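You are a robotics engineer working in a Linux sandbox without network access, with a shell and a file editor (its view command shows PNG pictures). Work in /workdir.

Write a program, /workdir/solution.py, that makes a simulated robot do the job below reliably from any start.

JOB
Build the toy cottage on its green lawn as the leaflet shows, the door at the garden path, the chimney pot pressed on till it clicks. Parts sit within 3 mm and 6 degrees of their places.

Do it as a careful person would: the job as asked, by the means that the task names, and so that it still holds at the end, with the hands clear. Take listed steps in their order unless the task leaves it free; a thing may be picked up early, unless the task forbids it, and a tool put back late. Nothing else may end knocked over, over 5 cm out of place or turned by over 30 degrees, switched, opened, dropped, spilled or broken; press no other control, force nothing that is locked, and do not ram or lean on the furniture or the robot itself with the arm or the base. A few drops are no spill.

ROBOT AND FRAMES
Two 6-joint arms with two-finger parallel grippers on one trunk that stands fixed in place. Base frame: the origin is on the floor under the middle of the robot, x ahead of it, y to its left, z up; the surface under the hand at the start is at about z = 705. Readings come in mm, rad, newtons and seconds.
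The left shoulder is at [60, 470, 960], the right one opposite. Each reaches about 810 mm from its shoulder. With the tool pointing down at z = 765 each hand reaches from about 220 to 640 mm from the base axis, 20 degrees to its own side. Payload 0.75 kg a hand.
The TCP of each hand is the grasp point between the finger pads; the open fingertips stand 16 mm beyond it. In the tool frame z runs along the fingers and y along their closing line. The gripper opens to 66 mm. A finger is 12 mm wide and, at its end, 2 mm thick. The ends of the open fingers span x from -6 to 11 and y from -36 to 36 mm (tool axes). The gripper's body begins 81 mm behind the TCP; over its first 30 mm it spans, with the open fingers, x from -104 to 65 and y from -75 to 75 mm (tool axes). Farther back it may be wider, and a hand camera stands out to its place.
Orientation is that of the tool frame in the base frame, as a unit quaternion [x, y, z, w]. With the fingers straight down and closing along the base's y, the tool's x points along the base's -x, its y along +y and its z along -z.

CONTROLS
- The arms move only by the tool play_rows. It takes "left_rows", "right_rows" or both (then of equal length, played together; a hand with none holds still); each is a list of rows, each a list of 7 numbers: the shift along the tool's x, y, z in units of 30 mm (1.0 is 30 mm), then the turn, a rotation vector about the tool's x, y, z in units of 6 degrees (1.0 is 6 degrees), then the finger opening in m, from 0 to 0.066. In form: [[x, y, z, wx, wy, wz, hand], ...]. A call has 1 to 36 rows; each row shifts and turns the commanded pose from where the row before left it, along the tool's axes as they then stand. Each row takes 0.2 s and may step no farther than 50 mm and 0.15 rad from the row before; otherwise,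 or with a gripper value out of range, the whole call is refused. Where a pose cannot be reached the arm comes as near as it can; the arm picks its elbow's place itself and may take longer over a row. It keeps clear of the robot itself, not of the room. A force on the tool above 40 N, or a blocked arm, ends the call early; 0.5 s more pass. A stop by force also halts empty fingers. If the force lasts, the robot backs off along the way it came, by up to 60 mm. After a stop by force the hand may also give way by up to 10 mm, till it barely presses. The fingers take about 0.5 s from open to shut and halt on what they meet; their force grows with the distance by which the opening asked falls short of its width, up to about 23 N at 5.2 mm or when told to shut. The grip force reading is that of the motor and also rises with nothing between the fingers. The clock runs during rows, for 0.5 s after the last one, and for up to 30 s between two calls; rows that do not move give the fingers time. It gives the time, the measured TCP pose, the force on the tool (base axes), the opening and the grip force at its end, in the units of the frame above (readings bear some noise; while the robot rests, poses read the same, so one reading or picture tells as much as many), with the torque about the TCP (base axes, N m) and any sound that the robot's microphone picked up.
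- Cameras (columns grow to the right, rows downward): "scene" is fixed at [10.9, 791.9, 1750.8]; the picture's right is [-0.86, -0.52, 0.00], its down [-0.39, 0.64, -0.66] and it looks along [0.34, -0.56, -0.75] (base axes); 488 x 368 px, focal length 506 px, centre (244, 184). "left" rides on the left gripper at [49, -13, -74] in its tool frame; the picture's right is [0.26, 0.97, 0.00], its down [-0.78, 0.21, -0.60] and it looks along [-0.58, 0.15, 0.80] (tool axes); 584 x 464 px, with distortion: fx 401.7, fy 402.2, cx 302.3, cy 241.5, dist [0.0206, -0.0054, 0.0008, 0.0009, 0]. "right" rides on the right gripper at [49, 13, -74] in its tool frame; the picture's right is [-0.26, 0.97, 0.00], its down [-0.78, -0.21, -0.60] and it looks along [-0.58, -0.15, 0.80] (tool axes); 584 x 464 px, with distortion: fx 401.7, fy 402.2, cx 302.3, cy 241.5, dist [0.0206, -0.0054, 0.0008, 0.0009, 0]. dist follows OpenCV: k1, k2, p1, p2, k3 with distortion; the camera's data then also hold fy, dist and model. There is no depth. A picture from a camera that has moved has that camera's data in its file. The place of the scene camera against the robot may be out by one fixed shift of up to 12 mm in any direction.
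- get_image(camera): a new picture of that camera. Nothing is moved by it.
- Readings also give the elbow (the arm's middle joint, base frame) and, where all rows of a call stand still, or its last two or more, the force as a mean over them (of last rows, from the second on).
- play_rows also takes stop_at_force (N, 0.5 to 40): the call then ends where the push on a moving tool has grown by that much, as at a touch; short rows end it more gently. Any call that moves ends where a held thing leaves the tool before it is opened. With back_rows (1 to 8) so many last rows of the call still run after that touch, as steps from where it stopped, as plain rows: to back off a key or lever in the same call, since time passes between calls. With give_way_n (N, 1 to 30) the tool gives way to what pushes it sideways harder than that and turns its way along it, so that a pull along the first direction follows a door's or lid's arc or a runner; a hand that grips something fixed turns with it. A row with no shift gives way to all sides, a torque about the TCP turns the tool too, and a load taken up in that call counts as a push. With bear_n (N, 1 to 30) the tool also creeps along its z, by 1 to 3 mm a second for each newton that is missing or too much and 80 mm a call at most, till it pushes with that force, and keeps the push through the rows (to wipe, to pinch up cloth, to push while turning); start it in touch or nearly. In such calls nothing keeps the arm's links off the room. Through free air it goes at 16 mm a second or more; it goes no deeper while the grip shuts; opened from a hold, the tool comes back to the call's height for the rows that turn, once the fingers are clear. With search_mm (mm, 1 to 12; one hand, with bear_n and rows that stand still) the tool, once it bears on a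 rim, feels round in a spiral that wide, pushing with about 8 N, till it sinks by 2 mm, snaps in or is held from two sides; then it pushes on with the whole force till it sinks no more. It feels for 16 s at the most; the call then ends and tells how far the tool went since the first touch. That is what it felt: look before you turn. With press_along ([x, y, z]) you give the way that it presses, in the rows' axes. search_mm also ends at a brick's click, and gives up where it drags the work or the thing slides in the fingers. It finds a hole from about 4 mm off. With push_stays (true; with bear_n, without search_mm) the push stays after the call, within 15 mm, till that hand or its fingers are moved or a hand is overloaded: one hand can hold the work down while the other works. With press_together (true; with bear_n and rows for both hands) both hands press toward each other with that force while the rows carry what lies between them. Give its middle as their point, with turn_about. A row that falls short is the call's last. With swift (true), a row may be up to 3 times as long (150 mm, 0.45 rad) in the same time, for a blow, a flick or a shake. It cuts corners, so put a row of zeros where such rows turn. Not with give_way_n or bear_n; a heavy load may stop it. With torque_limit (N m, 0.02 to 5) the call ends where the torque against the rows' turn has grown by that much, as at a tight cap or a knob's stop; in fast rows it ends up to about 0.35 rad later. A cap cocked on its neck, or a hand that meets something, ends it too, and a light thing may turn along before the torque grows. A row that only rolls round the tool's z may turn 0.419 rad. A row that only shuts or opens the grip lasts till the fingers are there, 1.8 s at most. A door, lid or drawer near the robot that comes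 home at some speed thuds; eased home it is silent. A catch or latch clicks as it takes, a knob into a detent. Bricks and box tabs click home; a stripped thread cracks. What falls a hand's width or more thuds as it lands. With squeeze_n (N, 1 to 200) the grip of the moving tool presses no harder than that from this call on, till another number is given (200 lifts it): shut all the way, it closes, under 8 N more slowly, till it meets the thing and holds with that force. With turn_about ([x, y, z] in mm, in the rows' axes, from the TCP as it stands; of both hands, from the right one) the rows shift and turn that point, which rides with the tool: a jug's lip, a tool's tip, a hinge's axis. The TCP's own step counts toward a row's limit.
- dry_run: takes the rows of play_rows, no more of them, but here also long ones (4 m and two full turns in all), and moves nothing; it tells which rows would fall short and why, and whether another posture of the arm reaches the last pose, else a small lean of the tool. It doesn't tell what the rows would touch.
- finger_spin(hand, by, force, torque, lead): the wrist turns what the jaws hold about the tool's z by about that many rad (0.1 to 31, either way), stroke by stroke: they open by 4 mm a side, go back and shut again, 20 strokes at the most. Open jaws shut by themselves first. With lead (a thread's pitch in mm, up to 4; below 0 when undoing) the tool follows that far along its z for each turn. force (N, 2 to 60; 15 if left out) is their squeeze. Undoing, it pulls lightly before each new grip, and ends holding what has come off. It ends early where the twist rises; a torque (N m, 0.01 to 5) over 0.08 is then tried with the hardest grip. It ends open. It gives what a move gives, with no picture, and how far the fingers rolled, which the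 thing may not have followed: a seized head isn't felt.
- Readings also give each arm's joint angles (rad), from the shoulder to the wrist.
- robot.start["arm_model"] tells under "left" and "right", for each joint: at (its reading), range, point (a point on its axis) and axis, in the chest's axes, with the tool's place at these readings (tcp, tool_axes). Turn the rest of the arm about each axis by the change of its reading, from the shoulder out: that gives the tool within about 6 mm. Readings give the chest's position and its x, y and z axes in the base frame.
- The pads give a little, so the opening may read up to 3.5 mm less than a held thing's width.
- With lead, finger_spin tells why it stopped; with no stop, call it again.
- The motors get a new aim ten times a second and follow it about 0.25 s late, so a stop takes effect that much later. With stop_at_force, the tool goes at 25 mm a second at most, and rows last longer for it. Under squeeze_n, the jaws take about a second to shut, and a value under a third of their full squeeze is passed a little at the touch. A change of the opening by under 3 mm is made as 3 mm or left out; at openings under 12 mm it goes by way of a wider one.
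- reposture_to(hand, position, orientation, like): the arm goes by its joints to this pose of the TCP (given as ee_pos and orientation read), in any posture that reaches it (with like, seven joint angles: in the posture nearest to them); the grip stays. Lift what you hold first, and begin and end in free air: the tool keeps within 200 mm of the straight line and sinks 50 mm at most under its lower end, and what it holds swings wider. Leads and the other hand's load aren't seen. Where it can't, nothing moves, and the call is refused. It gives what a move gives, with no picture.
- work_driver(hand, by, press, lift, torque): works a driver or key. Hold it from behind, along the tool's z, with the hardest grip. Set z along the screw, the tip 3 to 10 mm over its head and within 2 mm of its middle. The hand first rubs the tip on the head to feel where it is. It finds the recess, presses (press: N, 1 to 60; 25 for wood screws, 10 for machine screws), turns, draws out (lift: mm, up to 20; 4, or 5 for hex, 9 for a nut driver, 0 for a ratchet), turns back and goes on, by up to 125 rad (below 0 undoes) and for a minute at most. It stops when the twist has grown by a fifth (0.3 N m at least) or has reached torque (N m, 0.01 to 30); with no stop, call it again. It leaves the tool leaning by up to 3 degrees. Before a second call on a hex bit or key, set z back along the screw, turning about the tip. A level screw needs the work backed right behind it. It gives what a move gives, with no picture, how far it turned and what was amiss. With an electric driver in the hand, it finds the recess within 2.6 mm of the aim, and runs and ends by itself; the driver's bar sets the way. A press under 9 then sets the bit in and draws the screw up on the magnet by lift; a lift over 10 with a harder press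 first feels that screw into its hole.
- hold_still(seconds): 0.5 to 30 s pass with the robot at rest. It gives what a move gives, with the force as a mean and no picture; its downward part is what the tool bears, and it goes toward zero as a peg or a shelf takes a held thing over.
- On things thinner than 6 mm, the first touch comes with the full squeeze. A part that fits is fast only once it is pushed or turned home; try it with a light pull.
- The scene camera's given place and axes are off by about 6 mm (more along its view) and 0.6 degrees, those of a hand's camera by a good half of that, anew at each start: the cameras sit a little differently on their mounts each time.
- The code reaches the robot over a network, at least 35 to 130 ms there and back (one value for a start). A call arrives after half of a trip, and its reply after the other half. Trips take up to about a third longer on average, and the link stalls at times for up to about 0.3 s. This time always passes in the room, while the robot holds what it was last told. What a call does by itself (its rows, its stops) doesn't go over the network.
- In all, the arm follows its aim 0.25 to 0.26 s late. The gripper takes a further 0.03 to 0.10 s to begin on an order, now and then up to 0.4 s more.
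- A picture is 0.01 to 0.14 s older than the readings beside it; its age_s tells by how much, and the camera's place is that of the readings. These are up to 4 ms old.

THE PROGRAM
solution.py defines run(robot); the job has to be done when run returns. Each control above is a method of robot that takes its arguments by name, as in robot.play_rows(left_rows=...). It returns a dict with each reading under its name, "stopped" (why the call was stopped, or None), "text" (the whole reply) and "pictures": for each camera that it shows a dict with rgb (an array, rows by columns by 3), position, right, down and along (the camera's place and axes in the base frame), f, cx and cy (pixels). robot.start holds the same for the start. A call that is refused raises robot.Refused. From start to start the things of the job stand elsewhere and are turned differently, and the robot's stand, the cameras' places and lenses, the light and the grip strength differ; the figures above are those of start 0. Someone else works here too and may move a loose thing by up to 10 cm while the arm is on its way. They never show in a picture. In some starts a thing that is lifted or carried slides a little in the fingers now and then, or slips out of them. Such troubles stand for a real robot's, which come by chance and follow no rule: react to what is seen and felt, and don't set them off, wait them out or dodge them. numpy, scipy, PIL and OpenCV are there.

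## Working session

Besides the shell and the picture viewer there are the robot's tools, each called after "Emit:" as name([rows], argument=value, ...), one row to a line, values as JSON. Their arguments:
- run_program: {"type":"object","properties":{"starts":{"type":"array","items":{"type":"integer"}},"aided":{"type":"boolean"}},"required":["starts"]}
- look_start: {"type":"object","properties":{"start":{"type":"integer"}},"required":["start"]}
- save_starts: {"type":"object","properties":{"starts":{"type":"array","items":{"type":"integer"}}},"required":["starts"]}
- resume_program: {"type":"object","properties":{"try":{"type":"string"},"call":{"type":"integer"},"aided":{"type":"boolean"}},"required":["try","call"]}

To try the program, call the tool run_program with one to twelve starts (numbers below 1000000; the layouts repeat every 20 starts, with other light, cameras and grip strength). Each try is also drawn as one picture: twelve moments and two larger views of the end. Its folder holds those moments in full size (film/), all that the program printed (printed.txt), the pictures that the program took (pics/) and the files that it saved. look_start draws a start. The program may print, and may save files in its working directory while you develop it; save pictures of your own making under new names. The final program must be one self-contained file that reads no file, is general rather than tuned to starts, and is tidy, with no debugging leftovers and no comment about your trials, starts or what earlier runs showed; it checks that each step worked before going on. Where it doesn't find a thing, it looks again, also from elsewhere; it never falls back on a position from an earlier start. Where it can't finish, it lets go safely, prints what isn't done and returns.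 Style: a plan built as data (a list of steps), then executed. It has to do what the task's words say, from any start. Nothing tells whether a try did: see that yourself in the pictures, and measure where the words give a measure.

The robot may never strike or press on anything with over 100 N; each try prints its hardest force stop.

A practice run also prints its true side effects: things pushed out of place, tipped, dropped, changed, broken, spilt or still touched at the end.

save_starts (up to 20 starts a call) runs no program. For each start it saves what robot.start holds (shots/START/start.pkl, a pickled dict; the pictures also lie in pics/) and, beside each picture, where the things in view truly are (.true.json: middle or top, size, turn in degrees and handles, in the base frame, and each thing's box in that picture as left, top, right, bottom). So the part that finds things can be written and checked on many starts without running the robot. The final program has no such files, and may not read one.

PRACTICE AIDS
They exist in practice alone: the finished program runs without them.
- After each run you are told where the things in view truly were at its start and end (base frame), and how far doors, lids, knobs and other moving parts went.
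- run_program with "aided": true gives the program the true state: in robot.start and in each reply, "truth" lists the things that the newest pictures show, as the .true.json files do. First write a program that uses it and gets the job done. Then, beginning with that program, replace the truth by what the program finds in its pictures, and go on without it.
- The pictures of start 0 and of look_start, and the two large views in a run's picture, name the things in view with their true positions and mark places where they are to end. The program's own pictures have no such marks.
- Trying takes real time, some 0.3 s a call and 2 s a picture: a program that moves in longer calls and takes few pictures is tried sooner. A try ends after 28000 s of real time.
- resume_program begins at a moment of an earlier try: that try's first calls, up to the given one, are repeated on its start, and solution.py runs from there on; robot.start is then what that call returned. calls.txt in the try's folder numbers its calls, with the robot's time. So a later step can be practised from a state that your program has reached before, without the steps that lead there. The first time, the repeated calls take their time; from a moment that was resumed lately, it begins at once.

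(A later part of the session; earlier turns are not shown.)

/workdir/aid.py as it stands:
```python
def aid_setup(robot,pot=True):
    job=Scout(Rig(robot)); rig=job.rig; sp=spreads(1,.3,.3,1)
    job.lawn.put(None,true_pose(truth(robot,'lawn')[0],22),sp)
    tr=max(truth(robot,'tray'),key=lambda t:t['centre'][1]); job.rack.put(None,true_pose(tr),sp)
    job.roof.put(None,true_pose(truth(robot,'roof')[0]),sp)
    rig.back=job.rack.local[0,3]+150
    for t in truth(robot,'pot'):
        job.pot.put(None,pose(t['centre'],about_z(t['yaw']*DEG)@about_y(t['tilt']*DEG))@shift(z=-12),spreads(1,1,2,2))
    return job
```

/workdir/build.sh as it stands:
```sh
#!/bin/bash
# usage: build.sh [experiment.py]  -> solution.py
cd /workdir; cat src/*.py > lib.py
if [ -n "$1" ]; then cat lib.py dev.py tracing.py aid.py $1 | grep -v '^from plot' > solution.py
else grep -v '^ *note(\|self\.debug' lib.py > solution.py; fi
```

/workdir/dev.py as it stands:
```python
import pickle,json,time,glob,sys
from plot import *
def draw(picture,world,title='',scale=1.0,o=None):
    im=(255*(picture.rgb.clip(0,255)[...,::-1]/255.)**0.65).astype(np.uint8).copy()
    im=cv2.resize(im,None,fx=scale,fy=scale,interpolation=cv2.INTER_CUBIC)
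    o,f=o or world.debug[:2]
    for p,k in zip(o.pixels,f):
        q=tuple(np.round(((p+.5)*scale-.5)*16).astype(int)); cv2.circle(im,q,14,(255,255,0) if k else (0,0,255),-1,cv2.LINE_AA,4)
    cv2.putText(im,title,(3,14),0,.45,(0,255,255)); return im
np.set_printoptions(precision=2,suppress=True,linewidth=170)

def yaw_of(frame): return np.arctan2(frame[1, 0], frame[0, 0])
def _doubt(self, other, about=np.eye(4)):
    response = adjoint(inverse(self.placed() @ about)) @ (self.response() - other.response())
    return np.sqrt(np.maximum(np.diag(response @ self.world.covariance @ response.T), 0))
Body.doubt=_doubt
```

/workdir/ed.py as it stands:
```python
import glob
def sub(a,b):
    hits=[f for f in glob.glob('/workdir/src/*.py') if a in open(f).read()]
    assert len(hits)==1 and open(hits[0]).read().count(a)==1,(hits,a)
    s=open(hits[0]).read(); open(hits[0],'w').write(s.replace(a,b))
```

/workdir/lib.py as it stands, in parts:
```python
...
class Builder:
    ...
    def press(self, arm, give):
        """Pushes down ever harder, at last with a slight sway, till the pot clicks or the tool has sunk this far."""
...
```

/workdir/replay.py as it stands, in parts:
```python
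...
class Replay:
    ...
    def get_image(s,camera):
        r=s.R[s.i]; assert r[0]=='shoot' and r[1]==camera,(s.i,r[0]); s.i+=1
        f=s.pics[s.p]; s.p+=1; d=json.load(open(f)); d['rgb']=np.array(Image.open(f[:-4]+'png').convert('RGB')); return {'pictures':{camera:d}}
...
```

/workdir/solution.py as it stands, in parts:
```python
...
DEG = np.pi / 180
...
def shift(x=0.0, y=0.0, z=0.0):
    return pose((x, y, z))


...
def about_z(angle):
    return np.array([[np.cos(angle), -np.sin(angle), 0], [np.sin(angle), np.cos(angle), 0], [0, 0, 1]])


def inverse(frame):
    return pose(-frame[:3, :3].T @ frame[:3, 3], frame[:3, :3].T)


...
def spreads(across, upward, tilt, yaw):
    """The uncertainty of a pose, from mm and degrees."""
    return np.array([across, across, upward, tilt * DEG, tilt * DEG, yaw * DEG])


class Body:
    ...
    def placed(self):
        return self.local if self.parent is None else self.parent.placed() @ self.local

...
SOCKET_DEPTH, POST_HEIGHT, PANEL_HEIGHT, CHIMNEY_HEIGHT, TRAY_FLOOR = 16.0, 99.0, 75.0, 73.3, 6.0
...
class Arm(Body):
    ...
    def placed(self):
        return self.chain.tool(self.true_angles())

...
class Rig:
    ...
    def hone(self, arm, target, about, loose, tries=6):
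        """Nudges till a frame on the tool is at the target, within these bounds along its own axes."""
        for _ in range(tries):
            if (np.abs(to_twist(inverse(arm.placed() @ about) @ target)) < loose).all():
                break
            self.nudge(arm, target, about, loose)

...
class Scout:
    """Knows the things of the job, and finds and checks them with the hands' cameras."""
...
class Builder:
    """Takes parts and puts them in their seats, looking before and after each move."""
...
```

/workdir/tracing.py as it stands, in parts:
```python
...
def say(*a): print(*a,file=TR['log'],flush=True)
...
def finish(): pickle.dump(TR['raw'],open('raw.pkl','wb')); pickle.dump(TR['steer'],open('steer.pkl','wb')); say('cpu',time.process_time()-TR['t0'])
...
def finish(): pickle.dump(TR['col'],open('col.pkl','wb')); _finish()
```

```bash
cd /workdir && cp solution.py old/final_32.py && cat > ex18.py <<'E'
_cap=Builder.cap
def cap(self,arm,seat):
    _cap(self,arm,seat); rig=self.rig; s=self.scout; pot=arm.held
    def report(tag):
        T={t['name']:t for t in rig.robot.r.get_image(camera='scene')['truth']}
        l,r=T.get('cottage lawn'),T.get('cottage roof')
        if l and r:
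            d=np.subtract(r['centre'],l['centre']); say('PLAY',tag,l['centre'],r['centre'],r['yaw']-l['yaw'],r['tilt'],'in lawn',(about_z(-l['yaw']*DEG)@d)[:2],'held',(inverse(s.lawn.placed())@pot.placed())[:3,3],arm.force)
    say('PLAY heard',rig.heard); report('after cap')
    aim=arm.aim
    for k in range(8):
        d=s.lawn.placed()[:3,:3]@about_z(k*np.pi/4)[:,0]
        p0=arm.placed()[:3,3]
        goal=s.lawn.placed()@shift(*(about_z(k*np.pi/4)[:,0]*4))@shift(z=PANEL_HEIGHT+CHIMNEY_HEIGHT-0.5); goal[:3,:3]=pot.placed()[:3,:3]
        rig.hone(arm,goal,pot.local,spreads(.3,1,1.5,8),3); report('dir %d'%(45*k))
    goal=s.lawn.placed()@shift(z=PANEL_HEIGHT+CHIMNEY_HEIGHT); goal[:3,:3]=pot.placed()[:3,:3]
    rig.hone(arm,goal,pot.local,spreads(.3,1,1.5,8),4); report('centred')
Builder.cap=cap
_sink=Builder.sink
def sink(self,arm,seat):
    _sink(self,arm,seat)
Builder.sink=sink
_find=Scout.find
def find(self,thing,*a,**k):
    if thing is self.pot:
        T={t['name']:t for t in self.rig.robot.r.get_image(camera='scene')['truth']}; l,r=T.get('cottage lawn'),T.get('cottage roof')
        if l and r: say('PLAY before pot',l['centre'],r['centre'],self.roof.local[:3,3])
    _find(self,thing,*a,**k)
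Scout.find=find
_run=run
def run(robot):
  try: _run(robot)
  except Exception:
    import traceback; say(traceback.format_exc()); print('CRASH')
  finally: finish()
E
./build.sh ex18.py
```

```text
(no output)
```

Emit:
run_program(starts=[5214,404,417], aided=true)

```text
start 5214: the program ran to its end; ended at 571 s after 537 calls; force stops 0; side effects: none; picture: runs/044_start5214/film.png
truly, at the start (base frame, mm): cottage lawn middle [353.0, -23.0, 716.0], turned -79.0 degrees; grooved corner post middle [299.0, 211.0, 760.0], turned -96.0 degrees; grooved corner post middle [351.0, 206.0, 760.0], turned -96.0 degrees; grooved corner post middle [403.0, 201.0, 760.0], turned -96.0 degrees; grooved corner post middle [454.0, 196.0, 760.0], turned -96.0 degrees; cottage blue window panel middle [417.0, 340.0, 748.0], turned -96.0 degrees; cottage short side panel middle [309.0, 350.0, 748.0], turned -96.0 degrees; cottage short side panel middle [471.0, 335.0, 748.0], turned -96.0 degrees; cottage yellow door panel middle [363.0, 345.0, 748.0], turned -96.0 degrees; cottage roof middle [425.0, -302.0, 752.0], turned -2.0 degrees; chimney pot middle [315.0, -350.0, 720.0], turned 99.0 degrees; wooden play tray middle [386.0, 298.0, 716.0], turned -96.0 degrees; leaflet middle [655.0, 121.0, 838.0], turned -92.0 degrees; wooden play tray middle [401.0, -301.0, 712.0], turned -89.0 degrees
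truly, at the end (base frame, mm): cottage lawn middle [353.0, -23.0, 716.0], turned -79.0 degrees; grooved corner post middle [403.0, -69.0, 761.0], turned 11.0 degrees; grooved corner post middle [303.0, 24.0, 761.0], turned -79.0 degrees; grooved corner post middle [382.0, 39.0, 761.0], turned -79.0 degrees; cottage blue window panel middle [392.0, -16.0, 764.0], turned -79.0 degrees; cottage short side panel middle [342.0, 31.0, 764.0], turned -169.0 degrees; cottage roof middle [353.0, -23.0, 843.0], turned 102.0 degrees; chimney pot middle [353.0, -23.0, 888.0], turned 153.0 degrees; wooden play tray middle [401.0, -301.0, 712.0], turned -89.0 degrees; wooden play tray middle [386.0, 298.0, 716.0], turned -96.0 degrees; green hexagon block middle [608.0, -449.0, 724.0], turned -39.0 degrees; blue cylinder block middle [608.0, -343.0, 724.0], turned -73.0 degrees; yellow triangle block middle [635.0, -393.0, 724.0], turned -56.0 degrees; middle birch drawer middle [381.0, -428.0, 591.0], slid to 0.0 (shut 0.0, open 304.0); red cube block middle [630.0, -290.0, 721.0], turned -90.0 degrees; blue stacking ring middle [585.0, -220.0, 714.0], turned -90.0 degrees
truly, parts that move: left birch drawer slides from 0 (shut) to 304 (open) mm: 0 at the start, 0 to 0 on the way, 0 at the end; top grey drawer slides from 0 (shut) to 296 (open) mm: 0 at the start, 0 to 0 on the way, 0 at the end; middle birch drawer slides from 0 (shut) to 304 (open) mm: 0 at the start, 0 to 0 on the way, 0 at the end
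The cottage is built.

start 404: the program ran to its end; ended at 526 s after 507 calls; force stops 0; side effects: none; picture: runs/044_start404/film.png
truly, at the start (base frame, mm): cottage lawn middle [346.0, -18.0, 716.0], turned 109.0 degrees; grooved corner post middle [297.0, 200.0, 760.0], turned -95.0 degrees; grooved corner post middle [349.0, 196.0, 760.0], turned -95.0 degrees; grooved corner post middle [401.0, 192.0, 760.0], turned -95.0 degrees; grooved corner post middle [452.0, 188.0, 760.0], turned -95.0 degrees; cottage blue window panel middle [413.0, 331.0, 748.0], turned -95.0 degrees; cottage short side panel middle [305.0, 340.0, 748.0], turned -95.0 degrees; cottage short side panel middle [467.0, 327.0, 748.0], turned -95.0 degrees; cottage yellow door panel middle [359.0, 336.0, 748.0], turned -95.0 degrees; cottage roof middle [415.0, -283.0, 752.0], turned -79.0 degrees; chimney pot middle [298.0, -302.0, 720.0], turned -56.0 degrees; wooden play tray middle [382.0, 289.0, 716.0], turned -95.0 degrees; leaflet middle [693.0, 143.0, 838.0], turned -86.0 degrees
truly, at the end (base frame, mm): cottage lawn middle [346.0, -18.0, 716.0], turned 109.0 degrees; grooved corner post middle [326.0, -83.0, 761.0], turned 19.0 degrees; grooved corner post middle [402.0, -56.0, 761.0], turned 19.0 degrees; grooved corner post middle [289.0, 21.0, 761.0], turned -161.0 degrees; cottage roof middle [346.0, -17.0, 843.0], turned -71.0 degrees; chimney pot middle [346.0, -17.0, 888.0], turned -50.0 degrees; wooden play tray middle [394.0, -307.0, 712.0], turned -93.0 degrees; wooden play tray middle [382.0, 289.0, 716.0], turned -95.0 degrees; green hexagon block middle [608.0, -449.0, 724.0], turned -39.0 degrees; blue cylinder block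 middle [608.0, -343.0, 724.0], turned -73.0 degrees; yellow triangle block middle [635.0, -393.0, 724.0], turned -56.0 degrees; red cube block middle [630.0, -290.0, 721.0], turned -90.0 degrees; blue stacking ring middle [585.0, -220.0, 714.0], turned -90.0 degrees; glockenspiel mallet middle [512.0, -620.0, 713.0], turned -90.0 degrees; toy glockenspiel middle [600.0, -620.0, 718.0], turned -90.0 degrees
truly, parts that move: left birch drawer slides from 0 (shut) to 304 (open) mm: 0 at the start, 0 to 0 on the way, 0 at the end; top grey drawer slides from 0 (shut) to 296 (open) mm: 0 at the start, 0 to 0 on the way, 0 at the end
The cottage is built.

start 417: the program ran to its end; ended at 604 s after 553 calls; force stops 0; side effects: none; picture: runs/044_start417/film.png
truly, at the start (base frame, mm): cottage lawn middle [498.0, 21.0, 716.0], turned 20.0 degrees; grooved corner post middle [409.0, 245.0, 760.0], turned -93.0 degrees; grooved corner post middle [461.0, 242.0, 760.0], turned -93.0 degrees; grooved corner post middle [513.0, 240.0, 760.0], turned -93.0 degrees; grooved corner post middle [565.0, 237.0, 760.0], turned -93.0 degrees; cottage blue window panel middle [521.0, 379.0, 748.0], turned -93.0 degrees; cottage short side panel middle [413.0, 385.0, 748.0], turned -93.0 degrees; cottage short side panel middle [575.0, 377.0, 748.0], turned -93.0 degrees; cottage yellow door panel middle [467.0, 382.0, 748.0], turned -93.0 degrees; cottage roof middle [522.0, -257.0, 752.0], turned -78.0 degrees; chimney pot middle [398.0, -301.0, 720.0], turned 60.0 degrees; wooden play tray middle [492.0, 336.0, 716.0], turned -93.0 degrees; wooden play tray middle [501.0, -281.0, 712.0], turned -92.0 degrees; left birch drawer middle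 [481.0, 44.0, 591.0], slid to 0.0 (shut 0.0, open 304.0)
truly, at the end (base frame, mm): cottage lawn middle [498.0, 21.0, 716.0], turned 20.0 degrees; cottage roof middle [499.0, 21.0, 843.0], turned 20.0 degrees; chimney pot middle [499.0, 21.0, 888.0], turned -124.0 degrees; wooden play tray middle [491.0, 336.0, 716.0], turned -93.0 degrees; wooden play tray middle [501.0, -281.0, 712.0], turned -92.0 degrees; middle birch drawer middle [481.0, -378.0, 591.0], slid to 0.0 (shut 0.0, open 304.0)
truly, parts that move: left birch drawer slides from 0 (shut) to 304 (open) mm: 0 at the start, 0 to 0 on the way, 0 at the end; middle birch drawer slides from 0 (shut) to 304 (open) mm: 0 at the start, 0 to 0 on the way, 0 at the end; top grey drawer slides from 0 (shut) to 296 (open) mm: 0 at the start, 0 to 0 on the way, 0 at the end
The cottage is built.
```

```bash
cd /workdir && cp old/final_32.py solution.py; grep -h "PLAY\|SEATED roof\|SEATED pot\|TROUBLE" runs/044_start*/trace.txt | cut -c1-190
```

```text
SEATED roof True [ 0.21 -0.09  1.15 -0.23 -0.11  0.08] [0.3  0.36 0.28 0.16 0.11 0.18]
PLAY before pot [346.0, -18.0, 716.0] [346.0, -18.0, 843.0] [-0.14  0.23 75.4 ]
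PLAY heard snap
PLAY after cap [346.0, -18.0, 716.0] [346.0, -17.0, 843.0] -180.0 0 in lawn [ 0.95 -0.33] held [  0.36   0.17 149.15] [-8.3 -7.   4.4]
PLAY dir 0 [346.0, -18.0, 716.0] [346.0, -14.0, 843.0] -180.0 1 in lawn [ 3.78 -1.3 ] held [  3.45  -1.48 149.98] [-4.  -6.1  8.3]
PLAY dir 45 [346.0, -18.0, 716.0] [344.0, -17.0, 843.0] -180.0 0 in lawn [1.6  1.57] held [  1.83   2.16 149.4 ] [-0.4 -3.9  6.6]
PLAY dir 90 [346.0, -18.0, 716.0] [343.0, -18.0, 843.0] -180.0 0 in lawn [0.98 2.84] held [  0.14   4.   149.21] [3.2 4.1 7.1]
PLAY dir 135 [346.0, -18.0, 716.0] [344.0, -20.0, 843.0] -180.0 0 in lawn [-1.24  2.54] held [ -1.88   3.27 149.13] [ 5.1  5.7 10.4]
PLAY dir 180 [346.0, -18.0, 716.0] [346.0, -19.0, 843.0] -180.0 0 in lawn [-0.95  0.33] held [ -1.51   0.79 149.19] [ 1.6  3.2 12.7]
PLAY dir 225 [346.0, -18.0, 716.0] [348.0, -19.0, 843.0] -180.0 0 in lawn [-1.6  -1.57] held [ -1.91  -1.82 149.2 ] [-9.9 -4.8 10.6]
PLAY dir 270 [346.0, -18.0, 716.0] [350.0, -17.0, 843.0] -180.0 1 in lawn [-0.36 -4.11] held [ -0.49  -3.87 149.42] [-17.  -17.9   9.8]
PLAY dir 315 [346.0, -18.0, 716.0] [349.0, -14.0, 843.0] -180.0 1 in lawn [ 2.81 -4.14] held [  2.42  -4.4  149.73] [-3.5 -8.  12.1]
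PLAY centred [346.0, -18.0, 716.0] [345.0, -16.0, 843.0] -180.0 0 in lawn [2.22 0.29] held [  1.26   0.52 149.01] [-12.6 -12.6   9.1]
SEATED pot True [-0.17 -0.1   0.53 -0.06  0.22  0.  ] [0.27 0.29 0.46 0.58 0.62 1.24]
SEATED roof True [ 0.36  0.06  0.22  0.32 -0.19  0.06] [0.28 0.41 0.39 0.2  0.13 0.2 ]
PLAY before pot [498.0, 21.0, 716.0] [498.0, 22.0, 843.0] [-0.29 -0.08 75.06]
PLAY heard snap
PLAY after cap [498.0, 21.0, 716.0] [499.0, 23.0, 843.0] 0.0 0 in lawn [1.62 1.54] held [  0.83   1.15 149.75] [2.  2.4 5. ]
PLAY dir 0 [498.0, 21.0, 716.0] [501.0, 24.0, 843.0] 0.0 0 in lawn [3.85 1.79] held [  3.46   1.21 149.91] [ -9.8 -10.3   6. ]
PLAY dir 45 [498.0, 21.0, 716.0] [501.0, 25.0, 843.0] 0.0 1 in lawn [4.19 2.73] held [  4.41   2.55 150.11] [ 1.1 -0.6  8.9]
PLAY dir 90 [498.0, 22.0, 716.0] [498.0, 24.0, 843.0] 0.0 0 in lawn [0.68 1.88] held [  1.02   2.13 149.76] [ 0.4 -4.1  9.1]
PLAY dir 135 [498.0, 22.0, 716.0] [495.0, 23.0, 843.0] 0.0 0 in lawn [-2.48  1.97] held [ -1.25   2.04 149.82] [4.6 4.  8.2]
PLAY dir 180 [498.0, 22.0, 716.0] [494.0, 22.0, 843.0] 0.0 1 in lawn [-3.76  1.37] held [ -3.51   1.07 150.28] [-1.7 -3.8  6.9]
PLAY dir 225 [498.0, 21.0, 716.0] [495.0, 21.0, 843.0] 0.0 1 in lawn [-2.82  1.03] held [ -2.55  -0.66 150.31] [1.9 4.8 9.8]
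PLAY dir 270 [498.0, 21.0, 716.0] [497.0, 20.0, 843.0] -1.0 0 in lawn [-1.28 -0.6 ] held [ -1.01  -1.1  149.63] [-0.6  2.9 10.1]
PLAY dir 315 [498.0, 21.0, 716.0] [501.0, 21.0, 843.0] 0.0 0 in lawn [ 2.82 -1.03] held [  3.27  -1.83 149.68] [ 3.4 11.5 11.7]
PLAY centred [498.0, 21.0, 716.0] [499.0, 21.0, 843.0] 0.0 0 in lawn [ 0.94 -0.34] held [  1.47  -1.77 149.74] [-3.5 -9.6 10.7]
SEATED pot True [-0.13 -0.14  0.67  0.22  0.12  0.  ] [0.26 0.25 0.48 0.59 0.62 1.24]
SEATED roof True [ 0.12  0.56  0.51 -0.15 -0.16  0.64] [0.29 0.45 0.37 0.17 0.13 0.27]
PLAY before pot [353.0, -23.0, 716.0] [354.0, -23.0, 843.0] [ 0.14  0.24 75.1 ]
PLAY heard snap
PLAY after cap [353.0, -23.0, 716.0] [354.0, -23.0, 843.0] 180.0 0 in lawn [0.19 0.98] held [  0.01   2.08 147.67] [-4.  -8.2  5.4]
PLAY dir 0 [353.0, -23.0, 716.0] [353.0, -27.0, 844.0] 180.0 1 in lawn [ 3.93 -0.76] held [  3.7   -0.59 148.41] [1.2 3.9 6.3]
PLAY dir 45 [353.0, -23.0, 716.0] [356.0, -25.0, 843.0] 180.0 0 in lawn [2.54 2.56] held [  2.71   3.08 147.86] [ 1.2 17.1  8.8]
PLAY dir 90 [353.0, -23.0, 716.0] [356.0, -23.0, 843.0] 180.0 0 in lawn [0.57 2.94] held [  0.53   3.76 147.72] [-4.9 -9.8  7.5]
PLAY dir 135 [353.0, -23.0, 716.0] [355.0, -20.0, 843.0] 180.0 0 in lawn [-2.56  2.54] held [ -2.6    3.33 147.95] [-2.4 -6.9  5.8]
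PLAY dir 180 [353.0, -23.0, 716.0] [352.0, -21.0, 843.0] 180.0 0 in lawn [-2.15 -0.6 ] held [ -2.76   0.52 147.8 ] [ 7.6 21.4 -4.2]
PLAY dir 225 [353.0, -23.0, 716.0] [350.0, -22.0, 844.0] 180.0 0 in lawn [-1.55 -2.75] held [ -2.58  -2.5  148.25] [ 8.6 26.1 -4. ]
PLAY dir 270 [353.0, -23.0, 716.0] [349.0, -25.0, 844.0] 180.0 1 in lawn [ 1.2  -4.31] held [  0.45  -3.51 148.35] [ 2.3 10.7 -4.8]
PLAY dir 315 [353.0, -23.0, 716.0] [350.0, -27.0, 844.0] 180.0 1 in lawn [ 3.35 -3.71] held [  3.32  -2.98 148.57] [0.4 3.1 6.9]
PLAY centred [353.0, -23.0, 716.0] [353.0, -23.0, 843.0] 180.0 0 in lawn [0. 0.] held [ -0.54   0.56 147.81] [ -2.  -10.9   6.5]
SEATED pot True [-0.18  0.15  1.07 -0.21  0.22 -0.01] [0.26 0.28 0.36 0.59 0.63 1.24]
```

```bash
cd /workdir && grep -c "^touch" runs/03[3-9]*/trace.txt | grep -v ":0"; python3 - <<'E'
from ed import sub
sub('''        self.press(arm, 3)

''','''        self.press(arm, 3)
        self.centre(arm)

    def centre(self, arm):
        """Leads the roof, which the pressing shifts within its play, by the pot back over the middle of the lawn."""
        pot, lawn = arm.held, self.scout.lawn.placed()
        on_lawn = inverse(lawn) @ pot.placed()
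        arm.drift[:] = 0
        self.rig.hone(arm, lawn @ shift(*-on_lawn[:2, 3]) @ on_lawn, pot.local, spreads(0.5, 1.0, 1.2, 8), 5)

''')
E
cat > ex19.py <<'E'
_centre=Builder.centre
def centre(self,arm):
    rig=self.rig; s=self.scout; pot=arm.held; _n=rig.nudge
    def rep(tag): say('PLAY',tag,(inverse(s.lawn.placed())@pot.placed())[:3,3],arm.force)
    def nudge(*a): _n(*a); rep('  nudge')
    rep('before '+rig.heard); rig.nudge=nudge; _centre(self,arm); rig.nudge=_n
Builder.centre=centre
_insp=Scout.inspect
def inspect(self): _insp(self); say('PLAY end',self.roof.local[:3,3])
Scout.inspect=inspect
_run=run
def run(robot):
  try: _run(robot)
  except Exception:
    import traceback; say(traceback.format_exc()); print('CRASH')
  finally: finish()
E
./build.sh ex19.py
```

```text
runs/039_start211/trace.txt:1
runs/039_start212/trace.txt:1
```

Emit:
run_program(starts=[5214,404,417,307,400,409,5106,5193], aided=false)

```text
start 5214: the program ran to its end; ended at 570 s after 518 calls; force stops 0; side effects: none; picture: runs/045_start5214/film.png
truly, at the start (base frame, mm): cottage lawn middle [353.0, -23.0, 716.0], turned -79.0 degrees; grooved corner post middle [299.0, 211.0, 760.0], turned -96.0 degrees; grooved corner post middle [351.0, 206.0, 760.0], turned -96.0 degrees; grooved corner post middle [403.0, 201.0, 760.0], turned -96.0 degrees; grooved corner post middle [454.0, 196.0, 760.0], turned -96.0 degrees; cottage blue window panel middle [417.0, 340.0, 748.0], turned -96.0 degrees; cottage short side panel middle [309.0, 350.0, 748.0], turned -96.0 degrees; cottage short side panel middle [471.0, 335.0, 748.0], turned -96.0 degrees; cottage yellow door panel middle [363.0, 345.0, 748.0], turned -96.0 degrees; cottage roof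 middle [425.0, -302.0, 752.0], turned -2.0 degrees; chimney pot middle [315.0, -350.0, 720.0], turned 99.0 degrees; wooden play tray middle [386.0, 298.0, 716.0], turned -96.0 degrees; leaflet middle [655.0, 121.0, 838.0], turned -92.0 degrees; wooden play tray middle [401.0, -301.0, 712.0], turned -89.0 degrees
truly, at the end (base frame, mm): cottage lawn middle [353.0, -23.0, 716.0], turned -79.0 degrees; grooved corner post middle [403.0, -70.0, 761.0], turned 11.0 degrees; grooved corner post middle [303.0, 23.0, 761.0], turned -79.0 degrees; grooved corner post middle [382.0, 38.0, 761.0], turned -79.0 degrees; cottage blue window panel middle [393.0, -16.0, 764.0], turned -79.0 degrees; cottage short side panel middle [343.0, 31.0, 764.0], turned -169.0 degrees; cottage roof middle [353.0, -24.0, 843.0], turned 101.0 degrees; chimney pot middle [353.0, -24.0, 888.0], turned -42.0 degrees; wooden play tray middle [401.0, -301.0, 712.0], turned -89.0 degrees; wooden play tray middle [390.0, 297.0, 716.0], turned -96.0 degrees; green hexagon block middle [608.0, -449.0, 724.0], turned -39.0 degrees; blue cylinder block middle [608.0, -343.0, 724.0], turned -73.0 degrees; yellow triangle block middle [635.0, -393.0, 724.0], turned -56.0 degrees; middle birch drawer middle [381.0, -428.0, 591.0], slid to 0.0 (shut 0.0, open 304.0); red cube block middle [630.0, -290.0, 721.0], turned -90.0 degrees; blue stacking ring middle [585.0, -220.0, 714.0], turned -90.0 degrees
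truly, parts that move: left birch drawer slides from 0 (shut) to 304 (open) mm: 0 at the start, 0 to 0 on the way, 0 at the end; top grey drawer slides from 0 (shut) to 296 (open) mm: 0 at the start, 0 to 0 on the way, 0 at the end; middle birch drawer slides from 0 (shut) to 304 (open) mm: 0 at the start, 0 to 0 on the way, 0 at the end; shape sorter lid turns from 0 (shut) to 115 (open) degrees: -0 at the start, -0 to -0 on the way, -0 at the end
yellow panel: the left arm was stopped: stopped in row 8 (left hand): the held thing left the tool; the commanded pose is now the measured one
The cottage is built.

start 404: the program ran to its end; ended at 82 s after 68 calls; force stops 0; side effects: none; picture: runs/045_start404/film.png
truly, at the start (base frame, mm): cottage lawn middle [346.0, -18.0, 716.0], turned 109.0 degrees; grooved corner post middle [297.0, 200.0, 760.0], turned -95.0 degrees; grooved corner post middle [349.0, 196.0, 760.0], turned -95.0 degrees; grooved corner post middle [401.0, 192.0, 760.0], turned -95.0 degrees; grooved corner post middle [452.0, 188.0, 760.0], turned -95.0 degrees; cottage blue window panel middle [413.0, 331.0, 748.0], turned -95.0 degrees; cottage short side panel middle [305.0, 340.0, 748.0], turned -95.0 degrees; cottage short side panel middle [467.0, 327.0, 748.0], turned -95.0 degrees; cottage yellow door panel middle [359.0, 336.0, 748.0], turned -95.0 degrees; cottage roof middle [415.0, -283.0, 752.0], turned -79.0 degrees; chimney pot middle [298.0, -302.0, 720.0], turned -56.0 degrees; wooden play tray middle [382.0, 289.0, 716.0], turned -95.0 degrees; leaflet middle [693.0, 143.0, 838.0], turned -86.0 degrees
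truly, at the end (base frame, mm): cottage lawn middle [346.0, -18.0, 716.0], turned 109.0 degrees; grooved corner post middle [361.0, -190.0, 721.0], turned 88.0 degrees; grooved corner post middle [349.0, 196.0, 760.0], turned -95.0 degrees; grooved corner post middle [401.0, 192.0, 760.0], turned -95.0 degrees; grooved corner post middle [452.0, 188.0, 760.0], turned -95.0 degrees; cottage blue window panel middle [413.0, 331.0, 748.0], turned -95.0 degrees; cottage short side panel middle [305.0, 340.0, 748.0], turned -95.0 degrees; cottage short side panel middle [467.0, 327.0, 748.0], turned -95.0 degrees; cottage yellow door panel middle [359.0, 336.0, 748.0], turned -95.0 degrees; cottage roof middle [415.0, -283.0, 752.0], turned -79.0 degrees; chimney pot middle [299.0, -301.0, 720.0], turned 22.0 degrees; wooden play tray middle [394.0, -307.0, 712.0], turned -93.0 degrees; wooden play tray middle [382.0, 289.0, 716.0], turned -95.0 degrees; green hexagon block middle [608.0, -449.0, 724.0], turned -39.0 degrees; blue cylinder block middle [608.0, -343.0, 724.0], turned -73.0 degrees; yellow triangle block middle [635.0, -393.0, 724.0], turned -56.0 degrees
post: the post is not where it was
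post: no hand reaches both the post and its place
post: no hand reaches both the post and its place
post: no hand reaches both the post and its place
post: no hand reaches both the post and its place
post: no hand reaches both the post and its place
post: no hand reaches both the post and its place
Gave up: no hand reaches both the post and its place.
Not done: stand post 1 in a socket; stand post 2 in a socket; stand post 3 in a socket; stand post 4 in a socket; slide in the back wall; slide in one side wall; slide in the other side wall; slide in the door at the path; set the roof on; find the chimney pot; set the pot on the chimney; press the pot on till it clicks; check the cottage

start 417: the program ran to its end; ended at 566 s after 516 calls; force stops 0; side effects: none; picture: runs/045_start417/film.png
truly, at the start (base frame, mm): cottage lawn middle [498.0, 21.0, 716.0], turned 20.0 degrees; grooved corner post middle [409.0, 245.0, 760.0], turned -93.0 degrees; grooved corner post middle [461.0, 242.0, 760.0], turned -93.0 degrees; grooved corner post middle [513.0, 240.0, 760.0], turned -93.0 degrees; grooved corner post middle [565.0, 237.0, 760.0], turned -93.0 degrees; cottage blue window panel middle [521.0, 379.0, 748.0], turned -93.0 degrees; cottage short side panel middle [413.0, 385.0, 748.0], turned -93.0 degrees; cottage short side panel middle [575.0, 377.0, 748.0], turned -93.0 degrees; cottage yellow door panel middle [467.0, 382.0, 748.0], turned -93.0 degrees; cottage roof middle [522.0, -257.0, 752.0], turned -78.0 degrees; chimney pot middle [398.0, -301.0, 720.0], turned 60.0 degrees; wooden play tray middle [492.0, 336.0, 716.0], turned -93.0 degrees; wooden play tray middle [501.0, -281.0, 712.0], turned -92.0 degrees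; left birch drawer middle [481.0, 44.0, 591.0], slid to 0.0 (shut 0.0, open 304.0)
truly, at the end (base frame, mm): cottage lawn middle [498.0, 21.0, 716.0], turned 20.0 degrees; cottage roof middle [499.0, 22.0, 843.0], turned 21.0 degrees; chimney pot middle [499.0, 22.0, 888.0], turned -143.0 degrees; wooden play tray middle [491.0, 336.0, 716.0], turned -93.0 degrees; wooden play tray middle [501.0, -281.0, 712.0], turned -92.0 degrees; middle birch drawer middle [481.0, -378.0, 591.0], slid to 0.0 (shut 0.0, open 304.0)
truly, parts that move: left birch drawer slides from 0 (shut) to 304 (open) mm: 0 at the start, 0 to 0 on the way, 0 at the end; middle birch drawer slides from 0 (shut) to 304 (open) mm: 0 at the start, 0 to 0 on the way, 0 at the end; top grey drawer slides from 0 (shut) to 296 (open) mm: 0 at the start, 0 to 0 on the way, 0 at the end
The cottage is built.

start 307: the program ran to its end; ended at 489 s after 469 calls; force stops 0; side effects: none; picture: runs/045_start307/film.png
truly, at the start (base frame, mm): cottage lawn middle [441.0, 143.0, 716.0], turned 77.0 degrees; grooved corner post middle [341.0, 379.0, 760.0], turned -100.0 degrees; grooved corner post middle [392.0, 370.0, 760.0], turned -100.0 degrees; grooved corner post middle [443.0, 360.0, 760.0], turned -100.0 degrees; grooved corner post middle [494.0, 351.0, 760.0], turned -100.0 degrees; cottage blue window panel middle [469.0, 498.0, 748.0], turned -100.0 degrees; cottage short side panel middle [363.0, 517.0, 748.0], turned -100.0 degrees; cottage short side panel middle [522.0, 488.0, 748.0], turned -100.0 degrees; cottage yellow door panel middle [416.0, 507.0, 748.0], turned -100.0 degrees; cottage roof middle [418.0, -139.0, 752.0], turned -63.0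 degrees; chimney pot middle [444.0, -340.0, 715.0], turned -23.0 degrees; wooden play tray middle [435.0, 458.0, 716.0], turned -100.0 degrees; wooden play tray middle [435.0, -150.0, 712.0], turned -90.0 degrees; left birch drawer middle [431.0, 144.0, 591.0], slid to 0.0 (shut 0.0, open 304.0); blue stacking ring middle [635.0, -70.0, 714.0], turned -90.0 degrees; top grey drawer middle [424.0, 586.0, 567.0], slid to 0.0 (shut 0.0, open 296.0)
truly, at the end (base frame, mm): cottage lawn middle [441.0, 143.0, 716.0], turned 77.0 degrees; grooved corner post middle [390.0, 99.0, 760.0], turned -103.0 degrees; grooved corner post middle [493.0, 188.0, 761.0], turned -103.0 degrees; grooved corner post middle [415.0, 206.0, 761.0], turned -103.0 degrees; cottage blue window panel middle [403.0, 153.0, 764.0], turned -103.0 degrees; cottage short side panel middle [454.0, 197.0, 764.0], turned 167.0 degrees; cottage roof middle [442.0, 143.0, 843.0], turned -103.0 degrees; chimney pot middle [442.0, 143.0, 888.0], turned -92.0 degrees; wooden play tray middle [433.0, 459.0, 716.0], turned -101.0 degrees; glockenspiel mallet middle [562.0, -470.0, 713.0], turned -90.0 degrees; wooden play tray middle [435.0, -150.0, 712.0], turned -90.0 degrees; toy glockenspiel middle [650.0, -470.0, 718.0], turned -90.0 degrees; middle birch drawer middle [431.0, -278.0, 591.0], slid to 0.0 (shut 0.0, open 304.0)
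truly, parts that move: left birch drawer slides from 0 (shut) to 304 (open) mm: 0 at the start, 0 to 0 on the way, 0 at the end; top grey drawer slides from 0 (shut) to 296 (open) mm: 0 at the start, 0 to 0 on the way, 0 at the end; middle birch drawer slides from 0 (shut) to 304 (open) mm: 0 at the start, 0 to 0 on the way, 0 at the end; middle grey drawer slides from 0 (shut) to 296 (open) mm: 0 at the start, 0 to 0 on the way, 0 at the end
The cottage is built.

start 400: the program ran to its end; ended at 548 s after 520 calls; force stops 0; side effects: none; picture: runs/045_start400/film.png
truly, at the start (base frame, mm): cottage lawn middle [441.0, -9.0, 716.0], turned -101.0 degrees; grooved corner post middle [355.0, 195.0, 760.0], turned -91.0 degrees; grooved corner post middle [407.0, 194.0, 760.0], turned -91.0 degrees; grooved corner post middle [459.0, 193.0, 760.0], turned -91.0 degrees; grooved corner post middle [511.0, 192.0, 760.0], turned -91.0 degrees; cottage blue window panel middle [463.0, 333.0, 748.0], turned -91.0 degrees; cottage short side panel middle [355.0, 335.0, 748.0], turned -91.0 degrees; cottage short side panel middle [517.0, 332.0, 748.0], turned -91.0 degrees; cottage yellow door panel middle [409.0, 334.0, 748.0], turned -91.0 degrees; cottage roof middle [459.0, -287.0, 752.0], turned -74.0 degrees; chimney pot middle [421.0, -431.0, 720.0], turned -79.0 degrees; wooden play tray middle [435.0, 289.0, 716.0], turned -91.0 degrees; wooden play tray middle [440.0, -313.0, 712.0], turned -88.0 degrees; blue stacking ring middle [635.0, -220.0, 714.0], turned -90.0 degrees; left birch drawer middle [431.0, -6.0, 591.0], slid to 0.0 (shut 0.0, open 304.0); green stacking ring middle [715.0, -165.0, 714.0], turned -90.0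 degrees
truly, at the end (base frame, mm): cottage lawn middle [441.0, -9.0, 716.0], turned -101.0 degrees; grooved corner post middle [392.0, -56.0, 761.0], turned -11.0 degrees; grooved corner post middle [491.0, 37.0, 760.0], turned -101.0 degrees; grooved corner post middle [412.0, 52.0, 761.0], turned -101.0 degrees; cottage yellow door panel middle [402.0, -2.0, 764.0], turned -101.0 degrees; cottage roof middle [441.0, -9.0, 843.0], turned -101.0 degrees; chimney pot middle [441.0, -9.0, 888.0], turned -95.0 degrees; wooden play tray middle [440.0, -313.0, 712.0], turned -88.0 degrees; wooden play tray middle [435.0, 289.0, 716.0], turned -91.0 degrees; green hexagon block middle [658.0, -449.0, 724.0], turned -39.0 degrees; blue cylinder block middle [658.0, -343.0, 724.0], turned -73.0 degrees; middle birch drawer middle [431.0, -428.0, 591.0], slid to 0.0 (shut 0.0, open 304.0); yellow triangle block middle [685.0, -393.0, 724.0], turned -56.0 degrees; glockenspiel mallet middle [562.0, -620.0, 713.0], turned -90.0 degrees; blue stacking ring middle [635.0, -220.0, 714.0], turned -90.0 degrees; top grey drawer middle [424.0, 436.0, 567.0], slid to 0.0 (shut 0.0, open 296.0)
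truly, parts that move: left birch drawer slides from 0 (shut) to 304 (open) mm: 0 at the start, 0 to 0 on the way, 0 at the end; top grey drawer slides from 0 (shut) to 296 (open) mm: 0 at the start, 0 to 0 on the way, 0 at the end; middle birch drawer slides from 0 (shut) to 304 (open) mm: 0 at the start, 0 to 0 on the way, 0 at the end
roof: the roof has not gone in
The cottage is built.

start 409: the program ran to its end; ended at 581 s after 554 calls; force stops 0; side effects: none; picture: runs/045_start409/film.png
truly, at the start (base frame, mm): cottage lawn middle [520.0, -3.0, 716.0], turned -77.0 degrees; grooved corner post middle [417.0, 200.0, 760.0], turned -86.0 degrees; grooved corner post middle [469.0, 203.0, 760.0], turned -86.0 degrees; grooved corner post middle [521.0, 207.0, 760.0], turned -86.0 degrees; grooved corner post middle [573.0, 210.0, 760.0], turned -86.0 degrees; cottage blue window panel middle [513.0, 347.0, 748.0], turned -86.0 degrees; cottage short side panel middle [405.0, 340.0, 748.0], turned -86.0 degrees; cottage short side panel middle [566.0, 350.0, 748.0], turned -86.0 degrees; cottage yellow door panel middle [459.0, 343.0, 748.0], turned -86.0 degrees; cottage roof middle [438.0, -252.0, 752.0], turned 12.0 degrees; chimney pot middle [436.0, -489.0, 715.0], turned -118.0 degrees; wooden play tray middle [489.0, 300.0, 716.0], turned -86.0 degrees; wooden play tray middle [473.0, -297.0, 712.0], turned -87.0 degrees; left birch drawer middle [481.0, -6.0, 591.0], slid to 0.0 (shut 0.0, open 304.0); top grey drawer middle [474.0, 436.0, 567.0], slid to 0.0 (shut 0.0, open 296.0)
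truly, at the end (base frame, mm): cottage lawn middle [520.0, -3.0, 716.0], turned -77.0 degrees; grooved corner post middle [493.0, -67.0, 761.0], turned -77.0 degrees; grooved corner post middle [469.0, 41.0, 761.0], turned -77.0 degrees; cottage yellow door panel middle [481.0, -13.0, 764.0], turned -77.0 degrees; cottage roof middle [521.0, -5.0, 843.0], turned 103.0 degrees; chimney pot middle [521.0, -5.0, 888.0], turned -68.0 degrees; wooden play tray middle [473.0, -297.0, 712.0], turned -87.0 degrees; wooden play tray middle [489.0, 300.0, 716.0], turned -86.0 degrees; middle birch drawer middle [481.0, -428.0, 591.0], slid to 0.0 (shut 0.0, open 304.0)
truly, parts that move: left birch drawer slides from 0 (shut) to 304 (open) mm: 0 at the start, 0 to 0 on the way, 0 at the end; top grey drawer slides from 0 (shut) to 296 (open) mm: 0 at the start, 0 to 0 on the way, 0 at the end; middle birch drawer slides from 0 (shut) to 304 (open) mm: 0 at the start, 0 to 0 on the way, 0 at the end
pot: the pot is not where it was
The cottage is built.

start 5106: the program ran to its end; ended at 535 s after 486 calls; force stops 0; side effects: none; picture: runs/045_start5106/film.png
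truly, at the start (base frame, mm): cottage lawn middle [421.0, 34.0, 716.0], turned -32.0 degrees; grooved corner post middle [307.0, 276.0, 760.0], turned -94.0 degrees; grooved corner post middle [359.0, 273.0, 760.0], turned -94.0 degrees; grooved corner post middle [410.0, 269.0, 760.0], turned -94.0 degrees; grooved corner post middle [462.0, 266.0, 760.0], turned -94.0 degrees; cottage blue window panel middle [421.0, 409.0, 748.0], turned -94.0 degrees; cottage short side panel middle [313.0, 416.0, 748.0], turned -94.0 degrees; cottage short side panel middle [475.0, 405.0, 748.0], turned -94.0 degrees; cottage yellow door panel middle [367.0, 412.0, 748.0], turned -94.0 degrees; cottage roof middle [375.0, -228.0, 752.0], turned -153.0 degrees; chimney pot middle [325.0, -387.0, 720.0], turned 51.0 degrees; wooden play tray middle [391.0, 366.0, 716.0], turned -94.0 degrees; wooden play tray middle [364.0, -270.0, 712.0], turned -89.0 degrees; blue stacking ring middle [585.0, -170.0, 714.0], turned -90.0 degrees; green stacking ring middle [665.0, -115.0, 714.0], turned -90.0 degrees; leaflet middle [675.0, 182.0, 838.0], turned -85.0 degrees
truly, at the end (base frame, mm): cottage lawn middle [421.0, 34.0, 716.0], turned -32.0 degrees; grooved corner post middle [445.0, -30.0, 761.0], turned 148.0 degrees; grooved corner post middle [488.0, 38.0, 761.0], turned 148.0 degrees; grooved corner post middle [352.0, 29.0, 761.0], turned -122.0 degrees; cottage short side panel middle [467.0, 4.0, 764.0], turned 58.0 degrees; cottage yellow door panel middle [398.0, 0.0, 764.0], turned 148.0 degrees; cottage roof middle [420.0, 34.0, 843.0], turned -32.0 degrees; chimney pot middle [420.0, 34.0, 888.0], turned -155.0 degrees; wooden play tray middle [391.0, 366.0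, 716.0], turned -94.0 degrees; wooden play tray middle [364.0, -270.0, 712.0], turned -89.0 degrees; green hexagon block middle [608.0, -399.0, 724.0], turned -39.0 degrees; glockenspiel mallet middle [512.0, -570.0, 713.0], turned -90.0 degrees; blue cylinder block middle [608.0, -293.0, 724.0], turned -73.0 degrees; yellow triangle block middle [635.0, -343.0, 724.0], turned -56.0 degrees; middle birch drawer middle [381.0, -378.0, 591.0], slid to 0.0 (shut 0.0, open 304.0); toy glockenspiel middle [600.0, -570.0, 718.0], turned -90.0 degrees
truly, parts that move: middle birch drawer slides from 0 (shut) to 304 (open) mm: 0 at the start, 0 to 0 on the way, 0 at the end
The cottage is built.

start 5193: the program ran to its end; ended at 545 s after 503 calls; force stops 0; side effects: none; picture: runs/045_start5193/film.png
truly, at the start (base frame, mm): cottage lawn middle [444.0, -18.0, 716.0], turned 2.0 degrees; grooved corner post middle [360.0, 148.0, 760.0], turned -91.0 degrees; grooved corner post middle [412.0, 147.0, 760.0], turned -91.0 degrees; grooved corner post middle [464.0, 146.0, 760.0], turned -91.0 degrees; grooved corner post middle [516.0, 145.0, 760.0], turned -91.0 degrees; cottage blue window panel middle [468.0, 286.0, 748.0], turned -91.0 degrees; cottage short side panel middle [360.0, 288.0, 748.0], turned -91.0 degrees; cottage short side panel middle [522.0, 285.0, 748.0], turned -91.0 degrees; cottage yellow door panel middle [414.0, 287.0, 748.0], turned -91.0 degrees; cottage roof middle [384.0, -239.0, 752.0], turned 104.0 degrees; chimney pot middle [378.0, -483.0, 714.0], turned 116.0 degrees; wooden play tray middle [440.0, 242.0, 716.0], turned -91.0 degrees; wooden play tray middle [424.0, -279.0, 712.0], turned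 -91.0 degrees; leaflet middle [722.0, 146.0, 838.0], turned -98.0 degrees; blue stacking ring middle [635.0, -220.0, 714.0], turned -90.0 degrees; top grey drawer middle [424.0, 436.0, 567.0], slid to 0.0 (shut 0.0, open 296.0)
truly, at the end (base frame, mm): cottage lawn middle [444.0, -18.0, 716.0], turned 2.0 degrees; grooved corner post middle [497.0, 24.0, 761.0], turned -88.0 degrees; cottage blue window panel middle [442.0, 22.0, 764.0], turned -178.0 degrees; cottage roof middle [442.0, -17.0, 843.0], turned -178.0 degrees; chimney pot middle [442.0, -17.0, 888.0], turned -137.0 degrees; wooden play tray middle [424.0, -279.0, 712.0], turned -91.0 degrees; wooden play tray middle [440.0, 242.0, 716.0], turned -91.0 degrees; middle birch drawer middle [431.0, -428.0, 591.0], slid to 0.0 (shut 0.0, open 304.0); green hexagon block middle [658.0, -449.0, 724.0], turned -39.0 degrees; blue cylinder block middle [658.0, -343.0, 724.0], turned -73.0 degrees
truly, parts that move: top grey drawer slides from 0 (shut) to 296 (open) mm: 0 at the start, 0 to 0 on the way, 0 at the end; left birch drawer slides from 0 (shut) to 304 (open) mm: 0 at the start, 0 to 0 on the way, 0 at the end; middle birch drawer slides from 0 (shut) to 304 (open) mm: 0 at the start, 0 to 0 on the way, 0 at the end
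The cottage is built.
```

```bash
cd /workdir && cp old/final_32.py solution.py; for f in runs/045_start*/trace.txt; do echo $f; grep -h "PLAY\|SEATED pot\|TROUBLE" $f | cut -c1-90; done
```

```text
runs/045_start307/trace.txt
PLAY before snap [  0.35  -0.99 148.84] [-5.2 -6.8  7.7]
PLAY   nudge [ -0.5   -0.18 149.28] [ 7.6  8.4 -4.9]
PLAY   nudge [  0.06   0.26 149.09] [4.3 3.5 5.7]
SEATED pot True [-0.2  -0.11  0.62 -0.03  0.31 -0.  ] [0.27 0.25 0.37 0.57 0.63 1.24]
PLAY end [ 0.23 -0.93 75.25]
runs/045_start400/trace.txt
TROUBLE the roof has not gone in
PLAY before snap [  0.09   0.28 149.37] [2.3 2.3 3.3]
SEATED pot True [-0.1   0.01  0.38 -0.18  0.3   0.05] [0.25 0.29 0.31 0.63 0.61 1.24]
PLAY end [ 0.5   0.5  75.48]
runs/045_start404/trace.txt
TROUBLE the post is not where it was
TROUBLE no hand reaches both the post and its place
TROUBLE no hand reaches both the post and its place
TROUBLE no hand reaches both the post and its place
TROUBLE no hand reaches both the post and its place
TROUBLE no hand reaches both the post and its place
TROUBLE no hand reaches both the post and its place
runs/045_start409/trace.txt
TROUBLE the pot is not where it was
PLAY before  [ -0.05   0.86 146.54] [1.3 1.6 0.5]
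PLAY   nudge [  1.53   0.29 146.64] [ 9.7  8.4 -8.8]
PLAY   nudge [  0.75  -0.19 146.85] [-5.9 -6.3  5.8]
PLAY   nudge [  0.23  -0.1  146.79] [-10.5  -7.7   4.8]
SEATED pot True [-0.33  0.21  1.84 -0.05  0.05  0.01] [0.29 0.25 0.26 0.56 0.67 1.24]
PLAY end [ 1.12  0.51 75.3 ]
runs/045_start417/trace.txt
PLAY before snap [  1.11   0.74 149.68] [-2.4 -2.3  4.2]
PLAY   nudge [  0.44   0.76 149.37] [11.2 18.7 -4.1]
PLAY   nudge [  0.23   0.37 149.4 ] [11.9 18.1 -3.8]
SEATED pot True [ 0.07  0.12  1.05 -0.48  0.17 -0.  ] [0.28 0.25 0.54 0.59 0.63 1.24]
PLAY end [-0.06  0.84 75.19]
runs/045_start5106/trace.txt
PLAY before snap [ -1.15   0.95 149.01] [1.6 7.5 4.8]
PLAY   nudge [ -0.63  -1.83 149.42] [ 5.7 18.8 -6.5]
PLAY   nudge [ -0.42  -1.62 149.4 ] [ -5.8 -11.9   3.8]
PLAY   nudge [ -0.54  -1.27 149.37] [ -6.  -13.3   4.3]
PLAY   nudge [ -0.61  -0.29 149.12] [ -7.8 -12.6   3.7]
PLAY   nudge [ -0.65  -0.13 149.16] [ -7.1 -11.6   2.8]
SEATED pot True [ 0.02 -0.11  0.54 -0.26  0.18  0.  ] [0.26 0.3  0.37 0.6  0.61 1.24]
PLAY end [-0.84  0.01 75.33]
runs/045_start5193/trace.txt
PLAY before snap [ -0.52   1.07 149.24] [-4.4 -8.   6.4]
PLAY   nudge [ -0.35   0.78 148.89] [ 6.6 11.  -8.8]
PLAY   nudge [ -0.35   0.24 148.93] [  6.8  11.6 -10.2]
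SEATED pot True [ 0.05 -0.1   0.42 -0.21  0.16  0.02] [0.22 0.23 0.2  0.58 0.63 1.24]
PLAY end [-0.75  0.47 75.12]
runs/045_start5214/trace.txt
TROUBLE the left arm was stopped: stopped in row 8 (left hand): the held thing left the to
PLAY before snap [ -0.51   1.4  149.46] [-6.2 -4.8  3.9]
PLAY   nudge [  0.71   1.13 149.48] [15.1 12.9 -5.5]
PLAY   nudge [  0.46   0.34 149.49] [16.6 13.1 -5.3]
PLAY   nudge [  0.68  -0.52 149.61] [11.2  9.2 -4.3]
PLAY   nudge [  0.65   0.37 149.69] [-8.3 -7.4  4.1]
PLAY   nudge [  0.42   0.49 149.67] [-15.  -12.7   3.8]
SEATED pot True [-0.1  -0.21  1.08  0.03  0.27 -0.  ] [0.25 0.29 0.35 0.6  0.61 1.24]
PLAY end [ 0.45  0.68 75.34]
```

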